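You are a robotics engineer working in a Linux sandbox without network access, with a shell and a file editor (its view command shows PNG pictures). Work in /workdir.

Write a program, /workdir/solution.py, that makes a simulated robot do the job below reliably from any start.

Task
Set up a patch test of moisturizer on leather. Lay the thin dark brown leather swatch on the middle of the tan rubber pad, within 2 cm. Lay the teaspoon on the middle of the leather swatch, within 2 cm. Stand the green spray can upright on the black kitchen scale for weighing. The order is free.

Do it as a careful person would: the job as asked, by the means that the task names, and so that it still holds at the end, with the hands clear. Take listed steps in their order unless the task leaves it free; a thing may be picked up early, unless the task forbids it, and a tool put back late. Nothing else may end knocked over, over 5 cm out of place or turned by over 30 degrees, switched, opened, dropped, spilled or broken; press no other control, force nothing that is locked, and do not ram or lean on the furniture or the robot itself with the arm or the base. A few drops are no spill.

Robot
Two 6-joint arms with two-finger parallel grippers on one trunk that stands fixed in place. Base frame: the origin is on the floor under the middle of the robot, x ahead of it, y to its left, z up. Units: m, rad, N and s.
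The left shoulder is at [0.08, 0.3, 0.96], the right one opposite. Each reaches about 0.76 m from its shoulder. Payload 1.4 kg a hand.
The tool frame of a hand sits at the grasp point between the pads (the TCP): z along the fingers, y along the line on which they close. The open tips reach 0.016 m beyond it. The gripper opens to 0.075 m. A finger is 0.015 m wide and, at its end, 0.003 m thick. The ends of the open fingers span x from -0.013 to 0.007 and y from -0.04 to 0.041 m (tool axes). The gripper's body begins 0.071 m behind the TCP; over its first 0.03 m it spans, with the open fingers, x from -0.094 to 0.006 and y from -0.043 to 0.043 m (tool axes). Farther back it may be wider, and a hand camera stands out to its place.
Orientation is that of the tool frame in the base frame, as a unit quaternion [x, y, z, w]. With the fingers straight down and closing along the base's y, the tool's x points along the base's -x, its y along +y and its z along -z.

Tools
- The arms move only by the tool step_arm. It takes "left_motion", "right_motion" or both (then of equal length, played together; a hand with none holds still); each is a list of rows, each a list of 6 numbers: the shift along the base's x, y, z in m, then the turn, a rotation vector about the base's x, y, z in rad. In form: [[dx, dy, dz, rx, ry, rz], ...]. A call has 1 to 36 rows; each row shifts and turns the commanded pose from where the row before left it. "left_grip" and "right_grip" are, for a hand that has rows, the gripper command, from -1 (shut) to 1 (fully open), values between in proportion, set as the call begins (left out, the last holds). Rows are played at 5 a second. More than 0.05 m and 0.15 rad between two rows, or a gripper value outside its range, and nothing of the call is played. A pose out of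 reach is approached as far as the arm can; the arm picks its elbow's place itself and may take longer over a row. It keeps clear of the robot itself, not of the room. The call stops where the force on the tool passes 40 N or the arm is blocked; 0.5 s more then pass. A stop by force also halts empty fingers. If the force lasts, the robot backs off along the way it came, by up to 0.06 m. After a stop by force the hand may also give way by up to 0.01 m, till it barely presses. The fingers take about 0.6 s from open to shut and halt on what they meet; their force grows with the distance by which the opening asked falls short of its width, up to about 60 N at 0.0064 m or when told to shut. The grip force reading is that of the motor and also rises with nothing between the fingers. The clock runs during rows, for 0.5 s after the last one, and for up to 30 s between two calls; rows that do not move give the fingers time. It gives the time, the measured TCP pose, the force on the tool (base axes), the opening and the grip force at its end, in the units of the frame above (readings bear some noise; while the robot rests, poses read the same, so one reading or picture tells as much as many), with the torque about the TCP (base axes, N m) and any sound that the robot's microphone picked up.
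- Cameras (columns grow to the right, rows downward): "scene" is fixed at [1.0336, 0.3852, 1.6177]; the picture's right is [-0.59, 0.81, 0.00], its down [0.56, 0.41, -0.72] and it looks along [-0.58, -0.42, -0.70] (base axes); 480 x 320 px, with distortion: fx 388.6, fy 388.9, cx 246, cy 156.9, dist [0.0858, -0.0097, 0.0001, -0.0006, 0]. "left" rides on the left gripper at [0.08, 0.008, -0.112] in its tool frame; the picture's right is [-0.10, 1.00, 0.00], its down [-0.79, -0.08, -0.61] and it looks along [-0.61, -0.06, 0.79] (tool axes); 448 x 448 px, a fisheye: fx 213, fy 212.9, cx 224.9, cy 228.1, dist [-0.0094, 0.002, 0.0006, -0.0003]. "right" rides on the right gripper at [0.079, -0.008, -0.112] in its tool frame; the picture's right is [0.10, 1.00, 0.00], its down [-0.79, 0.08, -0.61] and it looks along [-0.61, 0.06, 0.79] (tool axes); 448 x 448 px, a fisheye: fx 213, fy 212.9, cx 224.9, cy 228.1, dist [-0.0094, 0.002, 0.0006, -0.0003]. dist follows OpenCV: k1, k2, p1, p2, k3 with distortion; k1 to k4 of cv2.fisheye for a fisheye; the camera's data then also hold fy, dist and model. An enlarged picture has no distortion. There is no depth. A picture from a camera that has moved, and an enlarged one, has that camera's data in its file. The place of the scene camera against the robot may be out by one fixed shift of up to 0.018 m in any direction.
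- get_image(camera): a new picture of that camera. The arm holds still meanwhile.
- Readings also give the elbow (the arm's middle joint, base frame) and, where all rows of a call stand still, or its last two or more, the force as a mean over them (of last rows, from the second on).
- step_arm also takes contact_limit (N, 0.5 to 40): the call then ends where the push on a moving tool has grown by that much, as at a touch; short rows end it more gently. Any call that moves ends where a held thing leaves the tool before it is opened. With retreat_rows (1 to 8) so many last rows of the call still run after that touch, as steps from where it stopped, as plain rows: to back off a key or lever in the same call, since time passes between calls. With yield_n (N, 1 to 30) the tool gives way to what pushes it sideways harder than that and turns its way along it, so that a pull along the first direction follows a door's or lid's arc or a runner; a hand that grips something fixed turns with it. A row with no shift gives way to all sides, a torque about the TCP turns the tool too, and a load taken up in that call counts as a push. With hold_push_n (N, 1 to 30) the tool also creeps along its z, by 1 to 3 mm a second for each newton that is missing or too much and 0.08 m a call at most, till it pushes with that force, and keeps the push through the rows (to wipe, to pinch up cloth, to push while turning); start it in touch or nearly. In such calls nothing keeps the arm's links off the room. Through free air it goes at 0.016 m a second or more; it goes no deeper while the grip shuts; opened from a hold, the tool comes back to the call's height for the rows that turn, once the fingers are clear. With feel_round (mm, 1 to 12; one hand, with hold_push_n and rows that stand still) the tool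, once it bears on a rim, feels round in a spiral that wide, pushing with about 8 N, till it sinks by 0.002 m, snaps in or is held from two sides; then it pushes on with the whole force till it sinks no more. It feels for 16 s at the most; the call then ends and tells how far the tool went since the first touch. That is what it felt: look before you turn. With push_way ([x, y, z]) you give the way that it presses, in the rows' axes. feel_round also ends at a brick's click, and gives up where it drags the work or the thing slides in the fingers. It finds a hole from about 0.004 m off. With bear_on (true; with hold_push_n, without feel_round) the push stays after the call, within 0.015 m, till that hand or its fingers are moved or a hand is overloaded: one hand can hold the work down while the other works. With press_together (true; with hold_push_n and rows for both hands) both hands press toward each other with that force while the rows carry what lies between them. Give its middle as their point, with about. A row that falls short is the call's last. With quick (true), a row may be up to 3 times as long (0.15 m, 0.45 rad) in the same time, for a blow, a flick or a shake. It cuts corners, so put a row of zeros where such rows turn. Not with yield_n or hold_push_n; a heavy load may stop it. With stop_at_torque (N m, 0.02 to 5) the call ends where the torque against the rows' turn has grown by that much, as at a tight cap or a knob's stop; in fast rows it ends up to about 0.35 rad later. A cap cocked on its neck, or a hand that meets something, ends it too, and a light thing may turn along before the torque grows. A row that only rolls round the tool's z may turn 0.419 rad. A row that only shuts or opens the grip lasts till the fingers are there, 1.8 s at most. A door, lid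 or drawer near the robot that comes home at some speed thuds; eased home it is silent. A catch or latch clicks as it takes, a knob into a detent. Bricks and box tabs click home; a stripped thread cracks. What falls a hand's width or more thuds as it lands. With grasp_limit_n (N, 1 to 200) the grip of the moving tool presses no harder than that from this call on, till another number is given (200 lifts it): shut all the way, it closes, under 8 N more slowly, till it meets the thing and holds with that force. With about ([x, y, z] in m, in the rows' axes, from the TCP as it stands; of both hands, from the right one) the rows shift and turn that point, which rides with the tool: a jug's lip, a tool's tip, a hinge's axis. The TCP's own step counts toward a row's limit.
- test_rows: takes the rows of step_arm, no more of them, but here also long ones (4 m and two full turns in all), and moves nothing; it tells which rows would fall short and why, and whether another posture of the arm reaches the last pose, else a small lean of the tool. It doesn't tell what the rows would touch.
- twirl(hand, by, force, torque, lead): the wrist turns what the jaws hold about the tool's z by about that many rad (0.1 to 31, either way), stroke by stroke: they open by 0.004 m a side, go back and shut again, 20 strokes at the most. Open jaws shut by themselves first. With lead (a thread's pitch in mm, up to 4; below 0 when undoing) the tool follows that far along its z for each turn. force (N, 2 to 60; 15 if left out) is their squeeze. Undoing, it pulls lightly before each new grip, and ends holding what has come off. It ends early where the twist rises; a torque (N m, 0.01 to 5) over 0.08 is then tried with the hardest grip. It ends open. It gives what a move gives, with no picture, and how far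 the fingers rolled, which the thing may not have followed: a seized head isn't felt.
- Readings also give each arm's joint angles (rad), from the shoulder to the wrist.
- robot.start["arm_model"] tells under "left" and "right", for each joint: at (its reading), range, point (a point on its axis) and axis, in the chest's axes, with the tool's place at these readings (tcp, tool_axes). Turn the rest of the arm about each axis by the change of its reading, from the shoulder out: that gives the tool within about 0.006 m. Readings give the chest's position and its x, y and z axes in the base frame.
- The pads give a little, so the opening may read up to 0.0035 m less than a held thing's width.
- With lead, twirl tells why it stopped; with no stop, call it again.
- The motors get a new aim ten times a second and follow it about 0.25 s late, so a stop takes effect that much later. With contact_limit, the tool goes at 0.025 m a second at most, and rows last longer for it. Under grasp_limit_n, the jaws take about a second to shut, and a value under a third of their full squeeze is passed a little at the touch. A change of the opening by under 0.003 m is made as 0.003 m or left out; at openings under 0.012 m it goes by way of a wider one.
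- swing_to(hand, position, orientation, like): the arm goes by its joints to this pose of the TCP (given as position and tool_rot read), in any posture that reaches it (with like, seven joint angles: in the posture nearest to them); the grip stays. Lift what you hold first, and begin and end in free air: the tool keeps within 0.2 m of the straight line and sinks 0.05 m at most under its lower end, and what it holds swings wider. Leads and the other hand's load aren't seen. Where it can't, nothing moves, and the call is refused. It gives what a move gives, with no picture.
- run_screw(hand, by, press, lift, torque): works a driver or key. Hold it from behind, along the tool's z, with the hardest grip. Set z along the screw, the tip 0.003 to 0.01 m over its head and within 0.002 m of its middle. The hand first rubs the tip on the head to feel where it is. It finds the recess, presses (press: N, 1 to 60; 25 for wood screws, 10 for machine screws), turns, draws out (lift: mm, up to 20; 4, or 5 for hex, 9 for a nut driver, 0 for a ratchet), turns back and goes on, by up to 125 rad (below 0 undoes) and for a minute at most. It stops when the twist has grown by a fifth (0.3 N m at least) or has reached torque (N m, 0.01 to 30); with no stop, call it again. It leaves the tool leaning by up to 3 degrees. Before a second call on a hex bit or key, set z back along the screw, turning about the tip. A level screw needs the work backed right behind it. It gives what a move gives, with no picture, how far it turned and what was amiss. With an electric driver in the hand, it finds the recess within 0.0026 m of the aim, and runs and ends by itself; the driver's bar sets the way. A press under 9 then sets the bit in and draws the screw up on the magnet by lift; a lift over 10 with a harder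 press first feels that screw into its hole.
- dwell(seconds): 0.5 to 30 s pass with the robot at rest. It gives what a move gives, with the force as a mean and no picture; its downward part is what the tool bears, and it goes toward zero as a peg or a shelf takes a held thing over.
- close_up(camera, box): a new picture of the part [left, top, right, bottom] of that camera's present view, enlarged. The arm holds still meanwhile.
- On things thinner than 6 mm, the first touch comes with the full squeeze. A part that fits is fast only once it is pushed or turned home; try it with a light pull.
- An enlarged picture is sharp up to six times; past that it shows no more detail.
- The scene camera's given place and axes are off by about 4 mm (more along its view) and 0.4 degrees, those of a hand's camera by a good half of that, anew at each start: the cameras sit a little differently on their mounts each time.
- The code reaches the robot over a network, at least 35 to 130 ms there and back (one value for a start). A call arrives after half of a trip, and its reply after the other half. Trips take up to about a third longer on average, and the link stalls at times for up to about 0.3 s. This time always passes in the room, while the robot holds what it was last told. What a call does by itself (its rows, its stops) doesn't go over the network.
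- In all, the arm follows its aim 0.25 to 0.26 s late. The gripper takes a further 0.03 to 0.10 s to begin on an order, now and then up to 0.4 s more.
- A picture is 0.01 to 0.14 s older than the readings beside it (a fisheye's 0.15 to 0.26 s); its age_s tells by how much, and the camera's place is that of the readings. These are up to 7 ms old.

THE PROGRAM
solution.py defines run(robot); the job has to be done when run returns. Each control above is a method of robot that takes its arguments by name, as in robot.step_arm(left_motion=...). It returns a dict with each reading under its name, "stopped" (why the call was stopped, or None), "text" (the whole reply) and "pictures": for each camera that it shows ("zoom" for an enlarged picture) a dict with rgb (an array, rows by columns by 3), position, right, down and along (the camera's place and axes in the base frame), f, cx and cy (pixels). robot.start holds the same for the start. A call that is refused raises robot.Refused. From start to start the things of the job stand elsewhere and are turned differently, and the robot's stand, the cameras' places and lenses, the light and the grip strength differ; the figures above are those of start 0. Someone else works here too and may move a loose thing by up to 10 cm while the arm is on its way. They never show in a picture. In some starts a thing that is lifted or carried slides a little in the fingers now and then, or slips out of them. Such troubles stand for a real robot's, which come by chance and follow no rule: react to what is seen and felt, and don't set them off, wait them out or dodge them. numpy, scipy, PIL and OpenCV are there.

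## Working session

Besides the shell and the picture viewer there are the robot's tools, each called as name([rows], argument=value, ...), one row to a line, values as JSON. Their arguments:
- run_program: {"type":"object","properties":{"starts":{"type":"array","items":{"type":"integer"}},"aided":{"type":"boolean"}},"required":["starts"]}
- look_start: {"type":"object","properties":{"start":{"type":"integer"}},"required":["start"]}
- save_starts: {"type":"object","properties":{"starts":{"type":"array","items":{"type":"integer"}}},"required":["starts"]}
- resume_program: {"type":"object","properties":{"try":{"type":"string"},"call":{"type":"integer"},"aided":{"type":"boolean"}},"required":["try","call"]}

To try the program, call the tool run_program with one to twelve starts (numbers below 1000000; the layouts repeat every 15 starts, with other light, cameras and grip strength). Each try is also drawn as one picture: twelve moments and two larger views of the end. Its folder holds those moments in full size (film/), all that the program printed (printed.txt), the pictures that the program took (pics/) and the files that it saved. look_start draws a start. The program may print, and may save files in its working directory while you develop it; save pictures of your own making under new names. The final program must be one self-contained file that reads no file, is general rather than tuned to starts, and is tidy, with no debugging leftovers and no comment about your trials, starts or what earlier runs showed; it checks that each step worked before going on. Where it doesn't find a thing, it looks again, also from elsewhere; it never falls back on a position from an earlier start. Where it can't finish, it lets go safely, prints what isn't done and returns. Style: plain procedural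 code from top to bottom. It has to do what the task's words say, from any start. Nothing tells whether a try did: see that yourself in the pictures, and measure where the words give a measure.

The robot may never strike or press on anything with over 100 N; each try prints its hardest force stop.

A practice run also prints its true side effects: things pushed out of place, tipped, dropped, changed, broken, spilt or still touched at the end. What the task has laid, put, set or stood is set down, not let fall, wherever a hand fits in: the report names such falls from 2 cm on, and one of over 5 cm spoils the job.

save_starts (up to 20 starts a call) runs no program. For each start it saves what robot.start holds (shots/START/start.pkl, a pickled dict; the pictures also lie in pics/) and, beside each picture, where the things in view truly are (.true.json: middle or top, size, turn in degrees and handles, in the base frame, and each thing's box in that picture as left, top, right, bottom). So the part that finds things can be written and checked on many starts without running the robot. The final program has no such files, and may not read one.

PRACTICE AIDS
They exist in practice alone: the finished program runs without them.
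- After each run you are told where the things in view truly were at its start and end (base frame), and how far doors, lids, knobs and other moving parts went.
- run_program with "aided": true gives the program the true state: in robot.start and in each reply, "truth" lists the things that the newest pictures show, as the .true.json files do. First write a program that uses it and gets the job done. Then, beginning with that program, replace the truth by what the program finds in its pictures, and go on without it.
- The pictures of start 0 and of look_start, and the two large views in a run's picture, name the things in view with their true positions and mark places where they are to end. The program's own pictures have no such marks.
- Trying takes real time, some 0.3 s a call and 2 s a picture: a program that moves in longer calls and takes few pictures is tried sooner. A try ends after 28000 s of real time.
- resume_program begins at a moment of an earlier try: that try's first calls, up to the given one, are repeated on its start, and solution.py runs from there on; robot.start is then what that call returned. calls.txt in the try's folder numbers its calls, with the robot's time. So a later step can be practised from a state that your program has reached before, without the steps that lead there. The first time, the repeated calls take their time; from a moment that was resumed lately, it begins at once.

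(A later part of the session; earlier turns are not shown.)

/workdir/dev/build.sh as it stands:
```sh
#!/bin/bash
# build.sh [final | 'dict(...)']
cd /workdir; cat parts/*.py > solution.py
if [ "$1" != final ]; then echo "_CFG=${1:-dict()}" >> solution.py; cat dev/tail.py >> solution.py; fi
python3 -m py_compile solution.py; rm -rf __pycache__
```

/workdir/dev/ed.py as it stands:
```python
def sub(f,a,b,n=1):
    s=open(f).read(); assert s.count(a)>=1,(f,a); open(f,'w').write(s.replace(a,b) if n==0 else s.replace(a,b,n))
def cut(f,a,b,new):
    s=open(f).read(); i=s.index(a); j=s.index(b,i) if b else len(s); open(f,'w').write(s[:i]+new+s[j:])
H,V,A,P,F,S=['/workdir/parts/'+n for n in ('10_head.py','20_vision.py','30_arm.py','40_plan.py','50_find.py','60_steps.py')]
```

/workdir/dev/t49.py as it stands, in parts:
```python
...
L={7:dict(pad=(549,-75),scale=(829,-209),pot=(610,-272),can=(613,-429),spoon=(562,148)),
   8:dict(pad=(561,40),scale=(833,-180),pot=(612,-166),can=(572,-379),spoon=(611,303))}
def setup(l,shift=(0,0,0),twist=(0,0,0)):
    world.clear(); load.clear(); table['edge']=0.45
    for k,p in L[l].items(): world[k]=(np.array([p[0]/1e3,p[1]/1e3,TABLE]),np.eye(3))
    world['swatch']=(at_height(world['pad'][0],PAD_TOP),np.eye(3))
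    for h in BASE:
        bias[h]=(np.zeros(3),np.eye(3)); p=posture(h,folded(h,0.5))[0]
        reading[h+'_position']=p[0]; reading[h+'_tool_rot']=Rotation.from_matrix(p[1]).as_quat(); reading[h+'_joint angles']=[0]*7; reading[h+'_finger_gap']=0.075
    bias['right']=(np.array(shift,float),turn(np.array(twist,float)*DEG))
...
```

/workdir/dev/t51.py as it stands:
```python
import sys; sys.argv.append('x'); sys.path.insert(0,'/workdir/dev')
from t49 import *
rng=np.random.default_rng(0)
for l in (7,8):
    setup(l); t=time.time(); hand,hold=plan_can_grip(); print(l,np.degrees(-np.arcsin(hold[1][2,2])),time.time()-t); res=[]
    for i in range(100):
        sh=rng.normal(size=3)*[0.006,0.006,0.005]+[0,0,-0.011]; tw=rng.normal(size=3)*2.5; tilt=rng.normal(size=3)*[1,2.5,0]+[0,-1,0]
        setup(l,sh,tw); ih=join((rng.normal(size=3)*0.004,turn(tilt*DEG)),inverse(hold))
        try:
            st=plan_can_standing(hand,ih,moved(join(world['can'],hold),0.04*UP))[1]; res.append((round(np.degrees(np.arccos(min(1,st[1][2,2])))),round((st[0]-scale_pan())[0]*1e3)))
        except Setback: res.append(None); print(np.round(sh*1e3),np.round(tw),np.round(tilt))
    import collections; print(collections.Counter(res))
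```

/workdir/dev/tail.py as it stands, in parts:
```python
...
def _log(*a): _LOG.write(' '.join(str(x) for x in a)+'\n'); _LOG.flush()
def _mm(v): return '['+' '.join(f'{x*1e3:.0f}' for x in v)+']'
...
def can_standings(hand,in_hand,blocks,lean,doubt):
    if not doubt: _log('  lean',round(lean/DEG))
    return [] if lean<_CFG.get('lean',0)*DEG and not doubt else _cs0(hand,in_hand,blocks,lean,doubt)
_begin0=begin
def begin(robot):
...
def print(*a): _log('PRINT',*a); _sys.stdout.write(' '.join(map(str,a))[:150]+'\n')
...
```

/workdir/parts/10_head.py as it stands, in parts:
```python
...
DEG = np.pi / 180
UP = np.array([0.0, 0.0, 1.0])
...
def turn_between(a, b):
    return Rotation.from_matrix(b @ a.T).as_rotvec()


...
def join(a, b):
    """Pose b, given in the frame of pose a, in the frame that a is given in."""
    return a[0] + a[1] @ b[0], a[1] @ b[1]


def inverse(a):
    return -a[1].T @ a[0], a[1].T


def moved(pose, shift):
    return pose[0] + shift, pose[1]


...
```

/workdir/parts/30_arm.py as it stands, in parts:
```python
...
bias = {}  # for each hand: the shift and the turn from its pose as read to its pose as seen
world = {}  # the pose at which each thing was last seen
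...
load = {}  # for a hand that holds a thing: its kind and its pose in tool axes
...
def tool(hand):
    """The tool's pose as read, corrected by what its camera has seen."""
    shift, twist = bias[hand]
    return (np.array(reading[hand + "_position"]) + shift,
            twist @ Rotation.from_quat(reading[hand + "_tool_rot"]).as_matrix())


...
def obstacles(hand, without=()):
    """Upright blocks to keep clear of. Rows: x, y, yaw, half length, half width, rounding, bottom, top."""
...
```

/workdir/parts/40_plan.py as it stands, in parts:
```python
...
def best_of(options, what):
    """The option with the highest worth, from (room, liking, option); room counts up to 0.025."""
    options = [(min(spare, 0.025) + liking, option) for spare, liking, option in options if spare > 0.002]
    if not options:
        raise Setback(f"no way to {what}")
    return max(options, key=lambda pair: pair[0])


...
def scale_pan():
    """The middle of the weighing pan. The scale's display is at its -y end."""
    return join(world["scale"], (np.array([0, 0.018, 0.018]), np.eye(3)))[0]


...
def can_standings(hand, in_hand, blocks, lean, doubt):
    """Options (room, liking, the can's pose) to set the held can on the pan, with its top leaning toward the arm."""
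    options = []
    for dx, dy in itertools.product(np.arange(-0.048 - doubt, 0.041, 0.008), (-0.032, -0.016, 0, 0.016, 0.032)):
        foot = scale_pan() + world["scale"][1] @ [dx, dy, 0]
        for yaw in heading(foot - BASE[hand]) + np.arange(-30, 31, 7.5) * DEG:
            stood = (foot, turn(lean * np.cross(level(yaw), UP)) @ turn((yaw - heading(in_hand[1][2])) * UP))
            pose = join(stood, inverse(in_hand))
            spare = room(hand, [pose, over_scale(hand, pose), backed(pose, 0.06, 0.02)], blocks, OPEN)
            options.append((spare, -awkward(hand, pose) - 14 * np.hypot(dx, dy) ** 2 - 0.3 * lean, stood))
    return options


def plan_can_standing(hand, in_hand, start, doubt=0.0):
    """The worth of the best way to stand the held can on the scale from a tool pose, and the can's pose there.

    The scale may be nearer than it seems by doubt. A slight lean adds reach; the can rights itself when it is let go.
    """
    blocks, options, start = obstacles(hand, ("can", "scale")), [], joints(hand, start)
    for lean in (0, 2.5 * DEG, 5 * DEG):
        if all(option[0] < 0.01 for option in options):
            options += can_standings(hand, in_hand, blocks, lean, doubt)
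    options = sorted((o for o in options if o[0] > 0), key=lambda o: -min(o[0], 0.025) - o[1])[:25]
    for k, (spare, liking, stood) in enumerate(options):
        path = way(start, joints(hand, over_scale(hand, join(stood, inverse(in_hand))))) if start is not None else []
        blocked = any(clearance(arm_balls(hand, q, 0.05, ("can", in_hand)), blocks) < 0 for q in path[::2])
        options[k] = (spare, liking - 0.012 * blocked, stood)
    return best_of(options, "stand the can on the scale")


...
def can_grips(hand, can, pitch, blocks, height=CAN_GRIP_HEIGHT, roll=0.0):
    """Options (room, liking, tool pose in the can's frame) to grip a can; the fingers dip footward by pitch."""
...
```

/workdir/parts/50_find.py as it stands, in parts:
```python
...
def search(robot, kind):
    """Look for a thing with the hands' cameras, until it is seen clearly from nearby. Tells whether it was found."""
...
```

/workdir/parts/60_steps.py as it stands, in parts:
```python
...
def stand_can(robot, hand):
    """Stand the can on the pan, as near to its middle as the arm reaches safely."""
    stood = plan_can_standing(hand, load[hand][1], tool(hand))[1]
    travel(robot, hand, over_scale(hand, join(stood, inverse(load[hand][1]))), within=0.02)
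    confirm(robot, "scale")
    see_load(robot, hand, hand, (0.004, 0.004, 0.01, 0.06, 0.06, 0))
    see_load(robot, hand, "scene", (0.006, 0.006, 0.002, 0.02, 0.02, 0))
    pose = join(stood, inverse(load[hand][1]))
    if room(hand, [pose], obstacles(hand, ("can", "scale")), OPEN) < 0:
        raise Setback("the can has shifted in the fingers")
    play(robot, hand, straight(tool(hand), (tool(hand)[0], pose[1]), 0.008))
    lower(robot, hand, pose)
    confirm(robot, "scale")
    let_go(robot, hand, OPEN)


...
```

```bash
cd /workdir && python3 - <<'E'
s=open('dev/tail.py').read()
s=s.replace("_begin0=begin","""_ps0=plan_can_standing
def plan_can_standing(hand,in_hand,start,doubt=0.0):
    r=_ps0(hand,in_hand,start,doubt)
    if not doubt: _log('  PLAN',_mm(r[1][0]-scale_pan()),'lean',round(np.degrees(np.arccos(min(1,r[1][1][2,2]))),1),'tool',_mm(join(r[1],inverse(in_hand))[0]),'pan',_mm(scale_pan()),'bias',_mm(bias[hand][0]),np.round(turn_between(np.eye(3),bias[hand][1])/DEG,1),'inhand',_mm(in_hand[0]))
    return r
_begin0=begin""").replace("    if not doubt: _log('  lean',round(lean/DEG))\n","")
open('dev/tail.py','w').write(s)
E
dev/build.sh "dict(stop=('spoon',))"
```

```text
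(no output)
```

run_program(starts=[713,712,714,308], aided=true)

```text
start 713: the program ran to its end; ended at 108 s after 88 calls; force stops 0; side effects: none; picture: runs/049_start713/film.png
truly, at the start (base frame, m): dry leather swatch middle [0.61, -0.17, 1.01], turned -90.0 degrees; silicone swatch pad middle [0.558, 0.035, 0.92], turned 111.0 degrees; teaspoon middle [0.609, 0.298, 0.921], turned 0.0 degrees; aloe moisturizer spray middle [0.57, -0.382, 1.009], turned 98.0 degrees; kitchen scale pan top [0.83, -0.163, 0.932], turned 0.0 degrees; cotton bud pot middle [0.61, -0.17, 0.961], turned -90.0 degrees; aloe spray collar middle [0.57, -0.382, 1.111], turned to 0.0 degrees (shut 0.0, open 35.0); aloe spray button middle [0.57, -0.382, 1.126], slid to -0.0 (shut 0.0, open 0.004); envelope middle [0.845, 0.285, 0.914], its own corners [[0.755, 0.38, 0.914], [0.837, 0.154, 0.917], [0.935, 0.19, 0.917], [0.853, 0.416, 0.914]], 100% lying open
truly, at the end (base frame, m): dry leather swatch middle [0.561, 0.035, 0.927], turned -62.0 degrees; silicone swatch pad middle [0.558, 0.035, 0.92], turned 111.0 degrees; teaspoon middle [0.609, 0.298, 0.921], turned 0.0 degrees; aloe moisturizer spray middle [0.78, -0.19, 1.027], turned 130.0 degrees; kitchen scale pan top [0.83, -0.163, 0.932], turned 0.0 degrees; cotton bud pot middle [0.61, -0.17, 0.962], turned -90.0 degrees
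truly, parts that move: aloe spray collar turns from 0 (shut) to 35 (open) degrees: 0 at the start, 0 to 0 on the way, 0 at the end; aloe spray button slides from 0 (shut) to 4 (open) mm: -0 at the start, -0 to -0 on the way, -0 at the end; kitchen scale tare button slides from 0 (shut) to 2 (open) mm: -0 at the start, -0 to -0 on the way, -0 at the end

start 712: the program ran to its end; ended at 115 s after 82 calls; force stops 0; side effects: none; picture: runs/049_start712/film.png
truly, at the start (base frame, m): dry leather swatch middle [0.61, -0.27, 1.01], turned -90.0 degrees; silicone swatch pad middle [0.549, -0.07, 0.92], turned 80.0 degrees; teaspoon middle [0.561, 0.15, 0.921], turned 0.0 degrees; aloe moisturizer spray middle [0.612, -0.43, 1.009], turned 142.0 degrees; kitchen scale pan top [0.83, -0.186, 0.932], turned 0.0 degrees; cotton bud pot middle [0.61, -0.27, 0.961], turned -90.0 degrees; aloe spray collar middle [0.612, -0.43, 1.111], turned to 0.0 degrees (shut 0.0, open 35.0); aloe spray button middle [0.612, -0.43, 1.126], slid to -0.0 (shut 0.0, open 0.004); kitchen scale middle [0.83, -0.204, 0.923], turned 0.0 degrees
truly, at the end (base frame, m): dry leather swatch middle [0.55, -0.069, 0.927], turned -91.0 degrees; silicone swatch pad middle [0.549, -0.07, 0.92], turned 80.0 degrees; teaspoon middle [0.561, 0.15, 0.921], turned 0.0 degrees; aloe moisturizer spray middle [0.796, -0.185, 1.027], turned 157.0 degrees; kitchen scale pan top [0.83, -0.186, 0.932], turned 0.0 degrees; cotton bud pot middle [0.61, -0.27, 0.962], turned -90.0 degrees
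truly, parts that move: aloe spray collar turns from 0 (shut) to 35 (open) degrees: 0 at the start, 0 to 0 on the way, 0 at the end; aloe spray button slides from 0 (shut) to 4 (open) mm: -0 at the start, -0 to -0 on the way, -0 at the end; kitchen scale tare button slides from 0 (shut) to 2 (open) mm: -0 at the start, -0 to -0 on the way, -0 at the end

start 714: the program ran to its end; ended at 154 s after 114 calls; force stops 0; side effects: none; picture: runs/049_start714/film.png
truly, at the start (base frame, m): dry leather swatch middle [0.51, -0.07, 1.01], turned -90.0 degrees; silicone swatch pad middle [0.512, 0.235, 0.92], turned -67.0 degrees; teaspoon middle [0.44, 0.449, 0.921], turned 0.0 degrees; aloe moisturizer spray middle [0.569, -0.302, 1.009], turned -76.0 degrees; kitchen scale pan top [0.73, 0.011, 0.932], turned 0.0 degrees; aloe spray collar middle [0.569, -0.302, 1.111], turned to 0.0 degrees (shut 0.0, open 35.0); aloe spray button middle [0.569, -0.302, 1.126], slid to -0.0 (shut 0.0, open 0.004); cotton bud pot middle [0.51, -0.07, 0.961], turned -90.0 degrees
truly, at the end (base frame, m): dry leather swatch middle [0.51, 0.23, 0.927], turned -43.0 degrees; silicone swatch pad middle [0.512, 0.235, 0.92], turned -67.0 degrees; teaspoon middle [0.44, 0.449, 0.921], turned 0.0 degrees; aloe moisturizer spray middle [0.709, -0.008, 1.027], turned -37.0 degrees; kitchen scale pan top [0.73, 0.011, 0.932], turned 0.0 degrees; cotton bud pot middle [0.51, -0.07, 0.962], turned -90.0 degrees
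truly, parts that move: aloe spray collar turns from 0 (shut) to 35 (open) degrees: 0 at the start, 0 to 0 on the way, 0 at the end; aloe spray button slides from 0 (shut) to 4 (open) mm: -0 at the start, -0 to -0 on the way, -0 at the end; kitchen scale tare button slides from 0 (shut) to 2 (open) mm: -0 at the start, -0 to -0 on the way, -0 at the end
the can has slid down in the fingers

start 308: the program ran to its end; ended at 144 s after 116 calls; force stops 0; side effects: none; picture: runs/049_start308/film.png
truly, at the start (base frame, m): dry leather swatch middle [0.61, -0.17, 1.01], turned -90.0 degrees; silicone swatch pad middle [0.558, 0.035, 0.92], turned 111.0 degrees; teaspoon middle [0.609, 0.298, 0.921], turned 0.0 degrees; aloe moisturizer spray middle [0.57, -0.382, 1.009], turned 98.0 degrees; kitchen scale pan top [0.83, -0.163, 0.932], turned 0.0 degrees; cotton bud pot middle [0.61, -0.17, 0.961], turned -90.0 degrees; aloe spray collar middle [0.57, -0.382, 1.111], turned to 0.0 degrees (shut 0.0, open 35.0); aloe spray button middle [0.57, -0.382, 1.126], slid to -0.0 (shut 0.0, open 0.004); envelope middle [0.845, 0.285, 0.914], its own corners [[0.755, 0.38, 0.914], [0.837, 0.154, 0.917], [0.935, 0.19, 0.917], [0.853, 0.416, 0.914]], 100% lying open
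truly, at the end (base frame, m): dry leather swatch middle [0.56, 0.033, 0.927], turned -63.0 degrees; silicone swatch pad middle [0.558, 0.035, 0.92], turned 111.0 degrees; teaspoon middle [0.609, 0.298, 0.921], turned 0.0 degrees; aloe moisturizer spray middle [0.794, -0.194, 1.028], turned 121.0 degrees; kitchen scale pan top [0.83, -0.163, 0.932], turned 0.0 degrees; cotton bud pot middle [0.61, -0.17, 0.962], turned -90.0 degrees
truly, parts that move: aloe spray collar turns from 0 (shut) to 35 (open) degrees: 0 at the start, 0 to 0 on the way, 0 at the end; aloe spray button slides from 0 (shut) to 4 (open) mm: -0 at the start, -0 to -0 on the way, -0 at the end; kitchen scale tare button slides from 0 (shut) to 2 (open) mm: -0 at the start, -0 to -0 on the way, -0 at the end
the can has slid down in the fingers
```

```bash
cd /workdir && cat > dev/pl.sh <<'E'
#!/bin/bash
# last can standing of each run: plan, looks, final
for r in "$@"; do echo == $r; awk '/PLAN/{buf=""} {buf=buf"\n"$0} END{print buf}' /workdir/runs/$r/log.txt | awk '/TRUE can/{t=$0} /PLAN|stand_can>see_load|PRINT/{print} /stand_can>lower/{l=$0;n++} /stand_can>let_go r/{print n, l; print t} /FOUND scene can/&&!k{k=1;print t; print}' | sed 's/ z=[0-9.]*//; s/ t[0-9.]* / /; s/stand_can>//' | cut -c1-170; done
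E
chmod +x dev/pl.sh; dev/pl.sh 049_start713 049_start712 049_start714 049_start308
```

```text
== 049_start713
  PLAN [-40 -16 0] lean 0.0 tool [797 -158 1051] pan [837 -141 932] bias [14 30 -13] [ 2.3 -3.4  4.4] inhand [119 1 -1]
  fit#36 hand see_load can=0.71 at [778 -164 1100] d=[-2 1 -6] rot=[ 1.  -2.7  0. ]
  fit#37 zoom see_load can=0.75 at [782 -174 1108] d=[2 -9 1] rot=[2.4 1.6 0. ]
15 c75 lower r n2 d=[0 0 -4] p=[798 -150 1054] F=[10.2, -0.1, 1.5] gap=0.0501/56.4 
    TRUE can [0.781, -0.187, 1.028] 130.0 2 [0.932, 1.125]
    TRUE can [0.78, -0.19, 1.027] 130.0 0 [0.932, 1.123]
FOUND scene can ('[794 -163 932]', 31)
== 049_start712
  PLAN [-40 -0 0] lean 0.0 tool [787 -196 1052] pan [828 -195 932] bias [3 -2 -17] [ 1.6 -4.5  0.1] inhand [120 3 1]
  fit#37 hand see_load can=0.73 at [766 -203 1100] d=[-4 -4 -5] rot=[ 0.9 -2.5  0. ]
  fit#38 zoom see_load can=0.76 at [770 -204 1106] d=[1 -5 1] rot=[0.9 2.7 0. ]
12 c72 lower r n2 d=[0 0 -4] p=[793 -186 1057] F=[14.7, 3.0, 2.5] gap=0.0507/60.1 
    TRUE can [0.792, -0.185, 1.028] 157.0 2 [0.932, 1.125]
    TRUE can [0.796, -0.185, 1.027] 157.0 0 [0.932, 1.123]
FOUND scene can ('[795 -193 932]', 14)
== 049_start714
  PLAN [-24 -16 0] lean 0.0 tool [697 -4 1048] pan [721 11 932] bias [-16 2 -0] [ 1.  -6.2 -2.1] inhand [116 -1 8]
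  fit#51 hand see_load can=0.54 at [678 -16 1095] d=[-5 -1 -8] rot=[ 2.7 -3.8  0. ]
  fit#52 zoom see_load can=0.82 at [684 -17 1104] d=[1 -2 1] rot=[2.8 1.8 0. ]
12 c104 lower r n2 d=[-2 -1 -4] p=[697 -1 1053] F=[7.6, 2.3, 1.3] gap=0.0499/54.5 
    TRUE can [0.704, -0.009, 1.029] -37.0 3 [0.931, 1.126]
    TRUE can [0.709, -0.008, 1.027] -37.0 0 [0.932, 1.123]
FOUND scene can ('[702 -7 932]', 40)
== 049_start308
  PLAN [-48 -32 0] lean 0.0 tool [772 -196 1051] pan [819 -163 932] bias [-15 -2 -13] [ 2.1 -3.1 -3.1] inhand [119 1 -2]
  fit#51 hand see_load can=0.73 at [749 -200 1122] d=[-3 1 16] rot=[ 0.  -0.2  0. ]
  fit#52 zoom see_load can=0.57 at [756 -204 1106] d=[4 -4 -0] rot=[-0.1  1.2  0. ]
15 c105 lower r n2 d=[0 -0 -4] p=[768 -193 1056] F=[8.7, -0.1, 2.2] gap=0.05/53.4 
    TRUE can [0.784, -0.197, 1.03] 121.0 6 [0.931, 1.128]
    TRUE can [0.794, -0.194, 1.028] 121.0 0 [0.932, 1.123]
FOUND scene can ('[782 -194 932]', 23)
```

```bash
cd /workdir && python3 - <<'E'
import sys; sys.path.insert(0,'dev')
from ed import *
sub(P,"- 0.3 * lean, stood","- 1.3 * lean ** 2, stood")
sub(P,"""    for lean in (0, 2.5 * DEG, 5 * DEG):
        if all(option[0] < 0.01 for option in options):
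""","""    for lean in (0, 2 * DEG, 4 * DEG):
        if all(min(spare, 0.025) + liking < 0.01 for spare, liking, stood in options):
""")
E
sed -i 's/round((st\[0\]-scale_pan())\[0\]\*1e3)))/round((st[0]-scale_pan())[0]*1e3)))/' dev/t51.py; python3 dev/t51.py; dev/build.sh "dict(stop=('spoon',))"
```

```text
7 4.000000000000002 3.765178918838501
Counter({(4, -24): 42, (4, -32): 19, (2, -24): 17, (4, -40): 7, (4, -48): 5, (2, -16): 3, (4, -16): 3, (0, -16): 2, (2, -32): 2})
8 4.000000000000002 3.802814245223999
[-2. -1. -2.] [ 1. -5.  1.] [-1. -5.  0.]
Counter({(4, -32): 36, (4, -40): 23, (4, -48): 22, (4, -24): 14, (2, -24): 2, (2, -16): 1, (4, -16): 1, None: 1})
```

```bash
cd /workdir && python3 - <<'E'
import sys; sys.path.insert(0,'dev')
from ed import *
sub(P,"- 1.3 * lean ** 2, stood","- 1.6 * lean ** 2, stood")
sub(P,"def plan_can_standing(hand, in_hand, start, doubt=0.0):","def plan_can_standing(hand, in_hand, start, doubt=0.0, leans=(0,)):")
sub(P,"for lean in (0, 2 * DEG, 4 * DEG):","for lean in leans:")
sub(S,"plan_can_standing(hand, load[hand][1], tool(hand))[1]","plan_can_standing(hand, load[hand][1], tool(hand), leans=(0, 2.5 * DEG, 4.5 * DEG))[1]")
sub('dev/t51.py',"0.04*UP))[1]","0.04*UP),leans=(0,2.5*DEG,4.5*DEG))[1]")
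sub('dev/tail.py',"start,doubt=0.0):\n    r=_ps0(hand,in_hand,start,doubt)","start,doubt=0.0,**k):\n    r=_ps0(hand,in_hand,start,doubt,**k)")
E
python3 dev/t51.py; dev/build.sh "dict(stop=('spoon',))"
```

```text
7 -3.508354649267438e-15 1.636261224746704
Counter({(2, -24): 43, (2, -16): 21, (2, -32): 10, (0, -24): 7, (5, -32): 6, (5, -24): 5, (0, -16): 3, (5, -40): 3, (2, -8): 1, (5, -16): 1})
8 -3.508354649267438e-15 1.461390495300293
Counter({(5, -32): 21, (2, -32): 21, (2, -24): 15, (5, -40): 12, (5, -24): 9, (5, -48): 8, (2, -16): 5, (2, -40): 4, (5, -16): 2, (0, -24): 1, (0, -32): 1, (2, -8): 1})
```

run_program(starts=[713,712,714,308,532,653], aided=true)

```text
start 713: the program ran to its end; ended at 105 s after 81 calls; force stops 0; side effects: none; picture: runs/050_start713/film.png
truly, at the start (base frame, m): dry leather swatch middle [0.61, -0.17, 1.01], turned -90.0 degrees; silicone swatch pad middle [0.558, 0.035, 0.92], turned 111.0 degrees; teaspoon middle [0.609, 0.298, 0.921], turned 0.0 degrees; aloe moisturizer spray middle [0.57, -0.382, 1.009], turned 98.0 degrees; kitchen scale pan top [0.83, -0.163, 0.932], turned 0.0 degrees; cotton bud pot middle [0.61, -0.17, 0.961], turned -90.0 degrees; aloe spray collar middle [0.57, -0.382, 1.111], turned to 0.0 degrees (shut 0.0, open 35.0); aloe spray button middle [0.57, -0.382, 1.126], slid to -0.0 (shut 0.0, open 0.004); envelope middle [0.845, 0.285, 0.914], its own corners [[0.755, 0.38, 0.914], [0.837, 0.154, 0.917], [0.935, 0.19, 0.917], [0.853, 0.416, 0.914]], 100% lying open
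truly, at the end (base frame, m): dry leather swatch middle [0.558, 0.033, 0.927], turned -62.0 degrees; silicone swatch pad middle [0.558, 0.035, 0.92], turned 111.0 degrees; teaspoon middle [0.609, 0.298, 0.921], turned 0.0 degrees; aloe moisturizer spray middle [0.784, -0.191, 1.027], turned 130.0 degrees; kitchen scale pan top [0.83, -0.163, 0.932], turned 0.0 degrees; cotton bud pot middle [0.61, -0.17, 0.962], turned -90.0 degrees
truly, parts that move: aloe spray collar turns from 0 (shut) to 35 (open) degrees: 0 at the start, 0 to 0 on the way, 0 at the end; aloe spray button slides from 0 (shut) to 4 (open) mm: -0 at the start, -0 to -0 on the way, -0 at the end; kitchen scale tare button slides from 0 (shut) to 2 (open) mm: -0 at the start, -0 to -0 on the way, -0 at the end

start 712: the program ran to its end; ended at 125 s after 96 calls; force stops 0; side effects: none; picture: runs/050_start712/film.png
truly, at the start (base frame, m): dry leather swatch middle [0.61, -0.27, 1.01], turned -90.0 degrees; silicone swatch pad middle [0.549, -0.07, 0.92], turned 80.0 degrees; teaspoon middle [0.561, 0.15, 0.921], turned 0.0 degrees; aloe moisturizer spray middle [0.612, -0.43, 1.009], turned 142.0 degrees; kitchen scale pan top [0.83, -0.186, 0.932], turned 0.0 degrees; cotton bud pot middle [0.61, -0.27, 0.961], turned -90.0 degrees; aloe spray collar middle [0.612, -0.43, 1.111], turned to 0.0 degrees (shut 0.0, open 35.0); aloe spray button middle [0.612, -0.43, 1.126], slid to -0.0 (shut 0.0, open 0.004); kitchen scale middle [0.83, -0.204, 0.923], turned 0.0 degrees
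truly, at the end (base frame, m): dry leather swatch middle [0.551, -0.067, 0.927], turned -92.0 degrees; silicone swatch pad middle [0.549, -0.07, 0.92], turned 80.0 degrees; teaspoon middle [0.561, 0.15, 0.921], turned 0.0 degrees; aloe moisturizer spray middle [0.811, -0.197, 1.027], turned 154.0 degrees; kitchen scale pan top [0.83, -0.186, 0.932], turned 0.0 degrees; cotton bud pot middle [0.61, -0.27, 0.962], turned -90.0 degrees
truly, parts that move: aloe spray collar turns from 0 (shut) to 35 (open) degrees: 0 at the start, 0 to 0 on the way, 0 at the end; aloe spray button slides from 0 (shut) to 4 (open) mm: -0 at the start, -0 to -0 on the way, -0 at the end; kitchen scale tare button slides from 0 (shut) to 2 (open) mm: -0 at the start, -0 to -0 on the way, -0 at the end

start 714: the program ran to its end; ended at 119 s after 82 calls; force stops 0; side effects: none; picture: runs/050_start714/film.png
truly, at the start (base frame, m): dry leather swatch middle [0.51, -0.07, 1.01], turned -90.0 degrees; silicone swatch pad middle [0.512, 0.235, 0.92], turned -67.0 degrees; teaspoon middle [0.44, 0.449, 0.921], turned 0.0 degrees; aloe moisturizer spray middle [0.569, -0.302, 1.009], turned -76.0 degrees; kitchen scale pan top [0.73, 0.011, 0.932], turned 0.0 degrees; aloe spray collar middle [0.569, -0.302, 1.111], turned to 0.0 degrees (shut 0.0, open 35.0); aloe spray button middle [0.569, -0.302, 1.126], slid to -0.0 (shut 0.0, open 0.004); cotton bud pot middle [0.51, -0.07, 0.961], turned -90.0 degrees
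truly, at the end (base frame, m): dry leather swatch middle [0.515, 0.238, 0.927], turned -69.0 degrees; silicone swatch pad middle [0.512, 0.235, 0.92], turned -67.0 degrees; teaspoon middle [0.44, 0.449, 0.921], turned 0.0 degrees; aloe moisturizer spray middle [0.727, 0.013, 1.028], turned -36.0 degrees; kitchen scale pan top [0.73, 0.011, 0.932], turned 0.0 degrees; cotton bud pot middle [0.51, -0.07, 0.962], turned -90.0 degrees
truly, parts that move: aloe spray collar turns from 0 (shut) to 35 (open) degrees: 0 at the start, 0 to 0 on the way, 0 at the end; aloe spray button slides from 0 (shut) to 4 (open) mm: -0 at the start, -0 to -0 on the way, -0 at the end; kitchen scale tare button slides from 0 (shut) to 2 (open) mm: -0 at the start, -0 to -0 on the way, -0 at the end

start 308: the program ran to its end; ended at 136 s after 107 calls; force stops 0; side effects: none; picture: runs/050_start308/film.png
truly, at the start (base frame, m): dry leather swatch middle [0.61, -0.17, 1.01], turned -90.0 degrees; silicone swatch pad middle [0.558, 0.035, 0.92], turned 111.0 degrees; teaspoon middle [0.609, 0.298, 0.921], turned 0.0 degrees; aloe moisturizer spray middle [0.57, -0.382, 1.009], turned 98.0 degrees; kitchen scale pan top [0.83, -0.163, 0.932], turned 0.0 degrees; cotton bud pot middle [0.61, -0.17, 0.961], turned -90.0 degrees; aloe spray collar middle [0.57, -0.382, 1.111], turned to 0.0 degrees (shut 0.0, open 35.0); aloe spray button middle [0.57, -0.382, 1.126], slid to -0.0 (shut 0.0, open 0.004); envelope middle [0.845, 0.285, 0.914], its own corners [[0.755, 0.38, 0.914], [0.837, 0.154, 0.917], [0.935, 0.19, 0.917], [0.853, 0.416, 0.914]], 100% lying open
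truly, at the end (base frame, m): dry leather swatch middle [0.561, 0.035, 0.927], turned -66.0 degrees; silicone swatch pad middle [0.558, 0.035, 0.92], turned 111.0 degrees; teaspoon middle [0.609, 0.298, 0.921], turned 0.0 degrees; aloe moisturizer spray middle [0.804, -0.183, 1.027], turned 134.0 degrees; kitchen scale pan top [0.83, -0.163, 0.932], turned 0.0 degrees; cotton bud pot middle [0.61, -0.17, 0.962], turned -90.0 degrees
truly, parts that move: aloe spray collar turns from 0 (shut) to 35 (open) degrees: 0 at the start, 0 to 0 on the way, 0 at the end; aloe spray button slides from 0 (shut) to 4 (open) mm: -0 at the start, -0 to -0 on the way, -0 at the end; kitchen scale tare button slides from 0 (shut) to 2 (open) mm: -0 at the start, -0 to -0 on the way, -0 at the end
the can has slid down in the fingers

start 532: the program ran to its end; ended at 132 s after 92 calls; force stops 0; side effects: none; picture: runs/050_start532/film.png
truly, at the start (base frame, m): dry leather swatch middle [0.61, -0.27, 1.01], turned -90.0 degrees; silicone swatch pad middle [0.549, -0.07, 0.92], turned 80.0 degrees; teaspoon middle [0.561, 0.15, 0.921], turned 0.0 degrees; aloe moisturizer spray middle [0.612, -0.43, 1.009], turned 142.0 degrees; kitchen scale pan top [0.83, -0.186, 0.932], turned 0.0 degrees; cotton bud pot middle [0.61, -0.27, 0.961], turned -90.0 degrees; aloe spray collar middle [0.612, -0.43, 1.111], turned to 0.0 degrees (shut 0.0, open 35.0); aloe spray button middle [0.612, -0.43, 1.126], slid to -0.0 (shut 0.0, open 0.004); kitchen scale middle [0.83, -0.204, 0.923], turned 0.0 degrees
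truly, at the end (base frame, m): dry leather swatch middle [0.551, -0.066, 0.927], turned -81.0 degrees; silicone swatch pad middle [0.549, -0.07, 0.92], turned 80.0 degrees; teaspoon middle [0.561, 0.15, 0.921], turned 0.0 degrees; aloe moisturizer spray middle [0.772, -0.184, 1.027], turned 156.0 degrees; kitchen scale pan top [0.83, -0.186, 0.932], turned 0.0 degrees; cotton bud pot middle [0.61, -0.27, 0.962], turned -90.0 degrees
truly, parts that move: aloe spray collar turns from 0 (shut) to 35 (open) degrees: 0 at the start, 0 to 0 on the way, 0 at the end; aloe spray button slides from 0 (shut) to 4 (open) mm: -0 at the start, -0 to -0 on the way, -0 at the end; kitchen scale tare button slides from 0 (shut) to 2 (open) mm: -0 at the start, -0 to -0 on the way, -0 at the end
the can has shifted in the fingers

start 653: the program ran to its end; ended at 123 s after 112 calls; force stops 0; side effects: none; picture: runs/050_start653/film.png
truly, at the start (base frame, m): dry leather swatch middle [0.61, -0.17, 1.01], turned -90.0 degrees; silicone swatch pad middle [0.558, 0.035, 0.92], turned 111.0 degrees; teaspoon middle [0.609, 0.298, 0.921], turned 0.0 degrees; aloe moisturizer spray middle [0.57, -0.382, 1.009], turned 98.0 degrees; kitchen scale pan top [0.83, -0.163, 0.932], turned 0.0 degrees; cotton bud pot middle [0.61, -0.17, 0.961], turned -90.0 degrees; aloe spray collar middle [0.57, -0.382, 1.111], turned to 0.0 degrees (shut 0.0, open 35.0); aloe spray button middle [0.57, -0.382, 1.126], slid to -0.0 (shut 0.0, open 0.004); envelope middle [0.845, 0.285, 0.914], its own corners [[0.755, 0.38, 0.914], [0.837, 0.154, 0.917], [0.935, 0.19, 0.917], [0.853, 0.416, 0.914]], 100% lying open
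truly, at the end (base frame, m): dry leather swatch middle [0.557, 0.032, 0.927], turned -64.0 degrees; silicone swatch pad middle [0.558, 0.035, 0.92], turned 111.0 degrees; teaspoon middle [0.609, 0.298, 0.921], turned 0.0 degrees; aloe moisturizer spray middle [0.81, -0.164, 1.027], turned 129.0 degrees; kitchen scale pan top [0.83, -0.163, 0.932], turned 0.0 degrees; cotton bud pot middle [0.61, -0.17, 0.962], turned -90.0 degrees
truly, parts that move: aloe spray collar turns from 0 (shut) to 35 (open) degrees: 0 at the start, 0 to 0 on the way, 0 at the end; aloe spray button slides from 0 (shut) to 4 (open) mm: -0 at the start, -0 to -0 on the way, -0 at the end; kitchen scale tare button slides from 0 (shut) to 2 (open) mm: -0 at the start, -0 to -0 on the way, -0 at the end
```

```bash
cd /workdir && dev/pl.sh 050_start713 050_start712 050_start714 050_start308 050_start653; awk '/PLAN/{k=1} k' runs/050_start532/log.txt | grep -v "confirm>\|survey\|find>" | awk '!/TRUE/ || $2=="can"' | sed 's/ z=[0-9.]*//; s/ t[0-9.]* / /; s/stand_can>//' | cut -c1-150 | head -70
```

```text
== 050_start713
  PLAN [-24 -16 0] lean 2.5 tool [807 -162 1053] pan [837 -141 932] bias [14 29 -12] [ 2.4 -3.4  4.1] inhand [121 1 -0]
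  fit#36 hand see_load can=0.74 at [789 -167 1103] d=[-2 0 -4] rot=[ 1.  -2.5  0. ]
  fit#37 zoom see_load can=0.75 at [792 -176 1107] d=[2 -9 0] rot=[1.  2.3 0. ]
7 c69 lower r n2 d=[0 0 -4] p=[801 -157 1057] F=[4.5, -0.3, -1.5] gap=0.0503/56.0 
    TRUE can [0.785, -0.192, 1.028] 130.0 1 [0.932, 1.124]
    TRUE can [0.784, -0.191, 1.027] 130.0 0 [0.932, 1.123]
FOUND scene can ('[797 -165 932]', 31)
== 050_start712
  PLAN [-24 -0 0] lean 2.5 tool [800 -194 1049] pan [828 -195 932] bias [5 -2 -18] [ 2.1 -3.9 -0.4] inhand [117 -0 -0]
  fit#42 hand see_load can=0.69 at [778 -200 1115] d=[-3 -1 13] rot=[ 0.7 -1.1  0. ]
  fit#43 zoom see_load can=0.72 at [789 -188 1098] d=[7 10 -4] rot=[-0.7  1.9  0. ]
17 c86 lower r n2 d=[-0 0 -4] p=[794 -203 1054] F=[9.0, 1.9, 1.4] gap=0.0503/59.9 
    TRUE can [0.796, -0.2, 1.03] 156.0 9 [0.93, 1.13]
    TRUE can [0.811, -0.197, 1.027] 154.0 0 [0.932, 1.123]
FOUND scene can ('[810 -205 932]', 14)
== 050_start714
  PLAN [-8 -0 0] lean 2.5 tool [711 8 1050] pan [721 11 932] bias [-13 2 2] [ 1.3 -3.  -0.3] inhand [118 2 7]
  fit#36 hand see_load can=0.56 at [696 -5 1099] d=[-1 -1 -5] rot=[ 1.4 -1.4  0. ]
  fit#37 zoom see_load can=0.87 at [699 -9 1105] d=[2 -5 0] rot=[-0.   2.3  0. ]
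12 c72 lower r n2 d=[0 0 -4] p=[715 15 1056] F=[8.2, 2.8, 1.7] gap=0.0506/57.4 
    TRUE can [0.721, 0.009, 1.029] -36.0 4 [0.931, 1.127]
    TRUE can [0.727, 0.013, 1.028] -36.0 0 [0.932, 1.123]
FOUND scene can ('[720 13 932]', 41)
== 050_start308
  PLAN [-32 -16 0] lean 4.5 tool [779 -185 1052] pan [819 -163 932] bias [-14 0 -13] [ 2.1 -3.6  0.4] inhand [120 2 -1]
  fit#51 hand see_load can=0.78 at [761 -192 1102] d=[-1 -1 -3] rot=[ 1.1 -2.1  0. ]
  fit#52 zoom see_load can=0.85 at [769 -194 1106] d=[7 -3 1] rot=[2.4 2.6 0. ]
12 c97 lower r n2 d=[0 0 -4] p=[775 -181 1057] F=[9.8, 0.7, 1.8] gap=0.0507/56.1 
    TRUE can [0.793, -0.185, 1.029] 131.0 5 [0.931, 1.128]
    TRUE can [0.804, -0.183, 1.027] 134.0 0 [0.932, 1.123]
FOUND scene can ('[792 -183 932]', 33)
== 050_start653
  PLAN [-24 -0 0] lean 4.5 tool [784 -150 1049] pan [816 -147 932] bias [-4 23 -9] [ 2.4 -1.8  3.9] inhand [117 -1 8]
  fit#76 hand see_load can=0.62 at [766 -156 1102] d=[-2 3 -0] rot=[-1. -1.  0.]
  fit#77 zoom see_load can=0.71 at [763 -164 1101] d=[-5 -5 -1] rot=[-1.7  1.1  0. ]
11 c102 lower r n2 d=[-0 -0 -4] p=[790 -147 1054] F=[3.1, 0.3, 0.2] gap=0.0512/55.5 
    TRUE can [0.801, -0.172, 1.03] 131.0 7 [0.932, 1.128]
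    TRUE can [0.81, -0.164, 1.027] 129.0 0 [0.932, 1.123]
FOUND scene can ('[795 -146 932]', 33)
  PLAN [-40 0 0] lean 4.5 tool [763 -168 1047] pan [811 -169 932] bias [-15 21 -18] [ 2.5 -3.2 -2.8] inhand [114 0 15]
c60 travel r n36 d=[144 234 19] p=[745 -172 1097] F=[-11.7, -1.9, -5.2] gap=0.0496/56.1 
    TRUE can [0.759, -0.196, 1.074] 151.0 8 [0.975, 1.172]
c61 travel r n1 d=[0 0 0] p=[745 -172 1097] F=[-9.33, -2.3, -5.29] gap=0.0496/55.7 
  fit#37 hand see_load can=0.71 at [740 -168 1090] d=[-5 5 -7] rot=[-1.  -4.5  0. ]
  fit#38 zoom see_load can=0.77 at [747 -182 1099] d=[2 -9 2] rot=[0.6 3.  0. ]
PRINT the can has shifted in the fingers
c65 move r n3 d=[0 0 20] p=[747 -173 1119] F=[-3.0, -0.5, -2.2] gap=0.0496/55.7 
    TRUE can [0.757, -0.194, 1.091] 151.0 9 [0.992, 1.19]
FOUND scene pad ('[532 -57 914]', 80)
FOUND scene scale ('[811 -187 914]', 0)
FOUND scene swatch ('[534 -51 926]', 9)
FOUND scene spoon ('[544 161 914]', 0)
  PLAN [-48 0 0] lean 4.5 tool [758 -164 1052] pan [811 -169 932] bias [-15 21 -18] [ 2.5 -3.2 -2.8] inhand [119 -5 16]
c71 travel r n4 d=[-9 5 -28] p=[739 -167 1077] F=[-3.3, 0.1, -3.3] gap=0.0496/55.9 
    TRUE can [0.749, -0.188, 1.054] 157.0 3 [0.957, 1.151]
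  fit#46 hand see_load can=0.29 at [737 -158 1076] d=[-2 10 -1] rot=[ 0.2 -3.   0. ]
  fit#47 zoom see_load can=0.70 at [736 -165 1078] d=[-2 2 0] rot=[0.4 1.2 0. ]
c75 stand_can r n2 d=[0 0 0] p=[740 -166 1071] F=[10.2, 2.1, -0.8] gap=0.0496/55.8 
    TRUE can [0.751, -0.187, 1.046] 158.0 4 [0.949, 1.144]
c76 lower r n2 d=[5 -0 -4] p=[740 -166 1083] F=[7.6, 1.1, -0.4] gap=0.0496/56.2 
    TRUE can [0.752, -0.187, 1.06] 158.0 6 [0.961, 1.158]
c77 lower r n2 d=[-1 0 -8] p=[741 -166 1064] F=[6.8, 0.8, -1.0] gap=0.0496/55.7 
    TRUE can [0.753, -0.187, 1.041] 158.0 5 [0.943, 1.139]
c78 lower r n2 d=[12 -0 -4] p=[751 -166 1080] F=[-10.4, -2.2, -4.6] gap=0.0496/55.4 
    TRUE can [0.763, -0.187, 1.057] 158.0 7 [0.958, 1.157]
c79 lower r n2 d=[-8 0 -8] p=[748 -166 1053] F=[16.5, 2.8, 2.5] gap=0.0496/55.9 
    TRUE can [0.759, -0.187, 1.029] 158.0 5 [0.931, 1.127]
c80 lower r n2 d=[0 0 -4] p=[748 -166 1053] F=[10.5, 2.4, 0.6] gap=0.0496/56.2 
    TRUE can [0.76, -0.187, 1.029] 158.0 5 [0.931, 1.128]
c81 lower r n2 d=[0 0 -4] p=[747 -166 1053] F=[8.9, 1.3, 0.8] gap=0.0496/55.8 
    TRUE can [0.759, -0.187, 1.029] 158.0 6 [0.931, 1.128]
c82 lower r n2 d=[0 0 -4] p=[747 -166 1053] F=[9.5, 1.7, 0.1] gap=0.0496/55.8 
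    TRUE can [0.76, -0.187, 1.03] 158.0 6 [0.931, 1.128]
c84 let_go r n3 d=[0 0 0] p=[748 -165 1063] F=[5.96, 0.97, -0.33] gap=0.0746/0.1 
    TRUE can [0.772, -0.185, 1.028] 156.0 1 [0.932, 1.124]
c85 let_go>withdraw>move r n7 d=[-65 -3 21] p=[684 -171 1092] F=[6.8, 1.3, 2.4] gap=0.0746/0.0 
    TRUE can [0.772, -0.184, 1.027] 156.0 0 [0.932, 1.123]
c86 clear_arms>park>travel r n14 d=[-397 -158 -31] p=[288 -329 1069] F=[1.6, -0.3, 2.3] gap=0.0746/0.1 
FOUND scene pad ('[532 -57 914]', 80)
FOUND scene scale ('[811 -187 914]', 0)
FOUND scene swatch ('[534 -51 926]', 9)
FOUND scene can ('[756 -166 932]', 11)
FOUND scene spoon ('[544 161 914]', 0)
JOB spoon {'pad': '[532 -57 914]', 'scale': '[811 -187 914]', 'swatch': '[534 -51 926]', 'pot': '[594 -253 914]', 'can': '[756 -166 932]', 'spoon': '[
bias {'left': '[-19 18 -4]', 'right': '[-15 21 -18]'}
```

```bash
cd /workdir && cat > dev/t52.py <<'E'
import sys,re; sys.argv.append('x'); sys.path.insert(0,'/workdir/dev')
from t49 import *
import t49
seen=set(); rows=[]
for f in sorted(glob.glob('/workdir/runs/*/log.txt'))[::-1]:
    s=int(f.split('start')[1][:-8]); m=re.search(r'^JOB can (.*)',open(f).read(),re.M)
    if not m or s in seen or int(f.split('/')[3][:3])<29: continue
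    seen.add(s); d=eval(m[1])
    if 'pot' not in d: continue
    L[0]={k:tuple(map(float,v[1:-1].split()))[:2] for k,v in d.items()}
    setup(0); can=world['can']; out=[]
    for pitch in np.array([0,4,8,12,16])*DEG:
        try:
            w,gr=best_of(can_grips('right',can,pitch,obstacles('right',('can',))),'')
            w2=plan_can_standing('right',inverse(gr),moved(join(can,gr),0.04*UP),0.024)[0]; out.append('%4.0f%+4.0f=%4.0f'%(w*1e3,w2*1e3,(w+w2)*1e3))
        except Setback: out.append('      -      ')
    rows.append((s%15,s,' |'.join(out)))
for r in sorted(rows): print('%2d %3d %s'%r)
E
python3 dev/t52.py
```

```text
 0 525   17  -6=  11 |  25 -11=  14 |  25 -16=   9 |  25 -27=  -2 |  25 -38= -13
 0 600   17  -2=  15 |  25  -5=  20 |  25 -10=  15 |  25 -18=   7 |  25 -30=  -5
 1 601   17 +10=  27 |  25  +8=  33 |  25  +3=  28 |  25  -4=  21 |  25 -19=   6
 2  47   17 +24=  41 |  25 +24=  49 |  25 +24=  49 |  25 +24=  49 |  25 +25=  50
 2 302   17 +24=  41 |  25 +24=  49 |  25 +24=  49 |  25 +24=  49 |  25 +25=  50
 2 602   17 +25=  42 |  25 +24=  49 |  25 +24=  49 |  25 +24=  49 |  25 +25=  50
 3 303   17 +12=  29 |  25 +10=  35 |  25  +8=  33 |  25  +3=  28 |  25  -9=  16
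 3 513   17  +4=  21 |  25  +0=  25 |  25  -5=  20 |  25 -15=  10 |  25 -27=  -2
 3 603   17  +8=  25 |  25  +5=  30 |  25  -3=  22 |  25  -9=  16 |  25 -21=   4
 4  49   17 +24=  41 |  25 +24=  49 |  25 +24=  49 |  25 +24=  49 |  25 +24=  49
 4 304   17 +24=  41 |  25 +24=  49 |  25 +23=  48 |  25 +24=  49 |  25 +24=  49
 4 529   17 +24=  41 |  25 +24=  49 |  25 +24=  49 |  25 +24=  49 |  25 +24=  49
 4 559   17 +24=  41 |  25 +24=  49 |  25 +24=  49 |  25 +24=  49 |  25 +24=  49
 4 604   17 +24=  41 |  25 +23=  48 |  25 +23=  48 |  25 +24=  49 |  25 +24=  49
 4 709   17 +24=  41 |  25 +24=  49 |  25 +24=  49 |  25 +24=  49 |  25 +24=  49
 5 305   17 +23=  40 |  25 +23=  48 |  25 +23=  48 |  25 +23=  48 |  25 +23=  48
 5 320   17 +22=  39 |  25 +22=  47 |  25 +22=  47 |  25 +23=  48 |  25 +23=  48
 5 335   17 +22=  39 |  25 +22=  47 |  25 +22=  47 |  25 +23=  48 |  25 +23=  48
 5 350   17 +23=  40 |  25 +23=  48 |  25 +23=  48 |  25 +23=  48 |  25 +23=  48
 5 545   17 +23=  40 |  25 +23=  48 |  25 +23=  48 |  25 +23=  48 |  25 +23=  48
 5 605   17 +22=  39 |  25 +22=  47 |  25 +22=  47 |  25 +23=  48 |  25 +23=  48
 6 531   17 +25=  42 |  25 +25=  50 |  25 +25=  50 |  25 +25=  50 |  25 +23=  48
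 6 606   17 +25=  42 |  25 +25=  50 |  25 +24=  49 |  25 +24=  49 |  25 +22=  47
 7 307   17 -13=   4 |  25 -23=   2 |  25 -22=   3 |  25 -34=  -9 |  25 -62= -37
 7 322   17  -1=  16 |  25  -5=  20 |  25  -0=  25 |  25 -17=   8 |  25 -35= -10
 7 532   17  -1=  16 |  25  -9=  16 |  25  -5=  20 |  25 -17=   8 |  25 -30=  -5
 7 607   17 -20=  -3 |  25 -32=  -7 |  25 -41= -16 |  25 -58= -33 |      -      
 7 622   17 -34= -17 |  25 -46= -21 |  25 -59= -34 |  25 -75= -50 |      -      
 7 712   17  -8=   9 |  25 -16=   9 |  25 -21=   4 |  25 -30=  -5 |  25 -57= -32
 8 308   17  +2=  19 |  25  -5=  20 |  25 -21=   4 |  25 -33=  -8 |  25 -58= -33
 8 608   17 -23=  -6 |  25 -39= -14 |  25 -52= -27 |  25 -78= -53 |      -      
 8 623   17 -29= -12 |  25 -44= -19 |  25 -57= -32 |  25 -74= -49 |      -      
 8 638   17 -39= -22 |  25 -55= -30 |  25 -68= -43 |  25 -95= -70 |      -      
 8 653   17  +2=  19 |  25  -5=  20 |  25 -21=   4 |  25 -36= -11 |  25 -57= -32
 8 713   17 -23=  -6 |  25 -37= -12 |  25 -49= -24 |  25 -72= -47 |      -      
 9 309   17 +18=  35 |  25 +15=  40 |  25 +12=  37 |  25  +7=  32 |  25  -4=  21
 9 504   17 +20=  37 |  25 +17=  42 |  25 +13=  38 |  25  +9=  34 |  25  +3=  28
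 9 609   17 +18=  35 |  25 +15=  40 |  25 +11=  36 |  25  +7=  32 |  25  -3=  22
 9 714   17 +19=  36 |  25 +16=  41 |  25 +13=  38 |  25  +8=  33 |  25  +1=  26
10  40   17  -1=  16 |  25  -9=  16 |  25 -16=   9 |  25 -26=  -1 |  25 -38= -13
10 205   17  +6=  23 |  25  +2=  27 |  25  -3=  22 |  25 -13=  12 |  25 -24=   1
10 550   17  -0=  17 |  25  -5=  20 |  25 -13=  12 |  25 -24=   1 |  25 -35= -10
11  26   17 -11=   6 |  25 -20=   5 |  25 -28=  -3 |  25 -42= -17 |  25 -69= -44
11  41   17  -4=  13 |  25 -10=  15 |  25 -20=   5 |  25 -33=  -8 |  25 -53= -28
13 313   17 +24=  41 |  25 +24=  49 |  25 +24=  49 |  25 +24=  49 |  25 +24=  49
13 418   17 +25=  42 |  25 +25=  50 |  25 +24=  49 |  25 +25=  50 |  25 +22=  47
```

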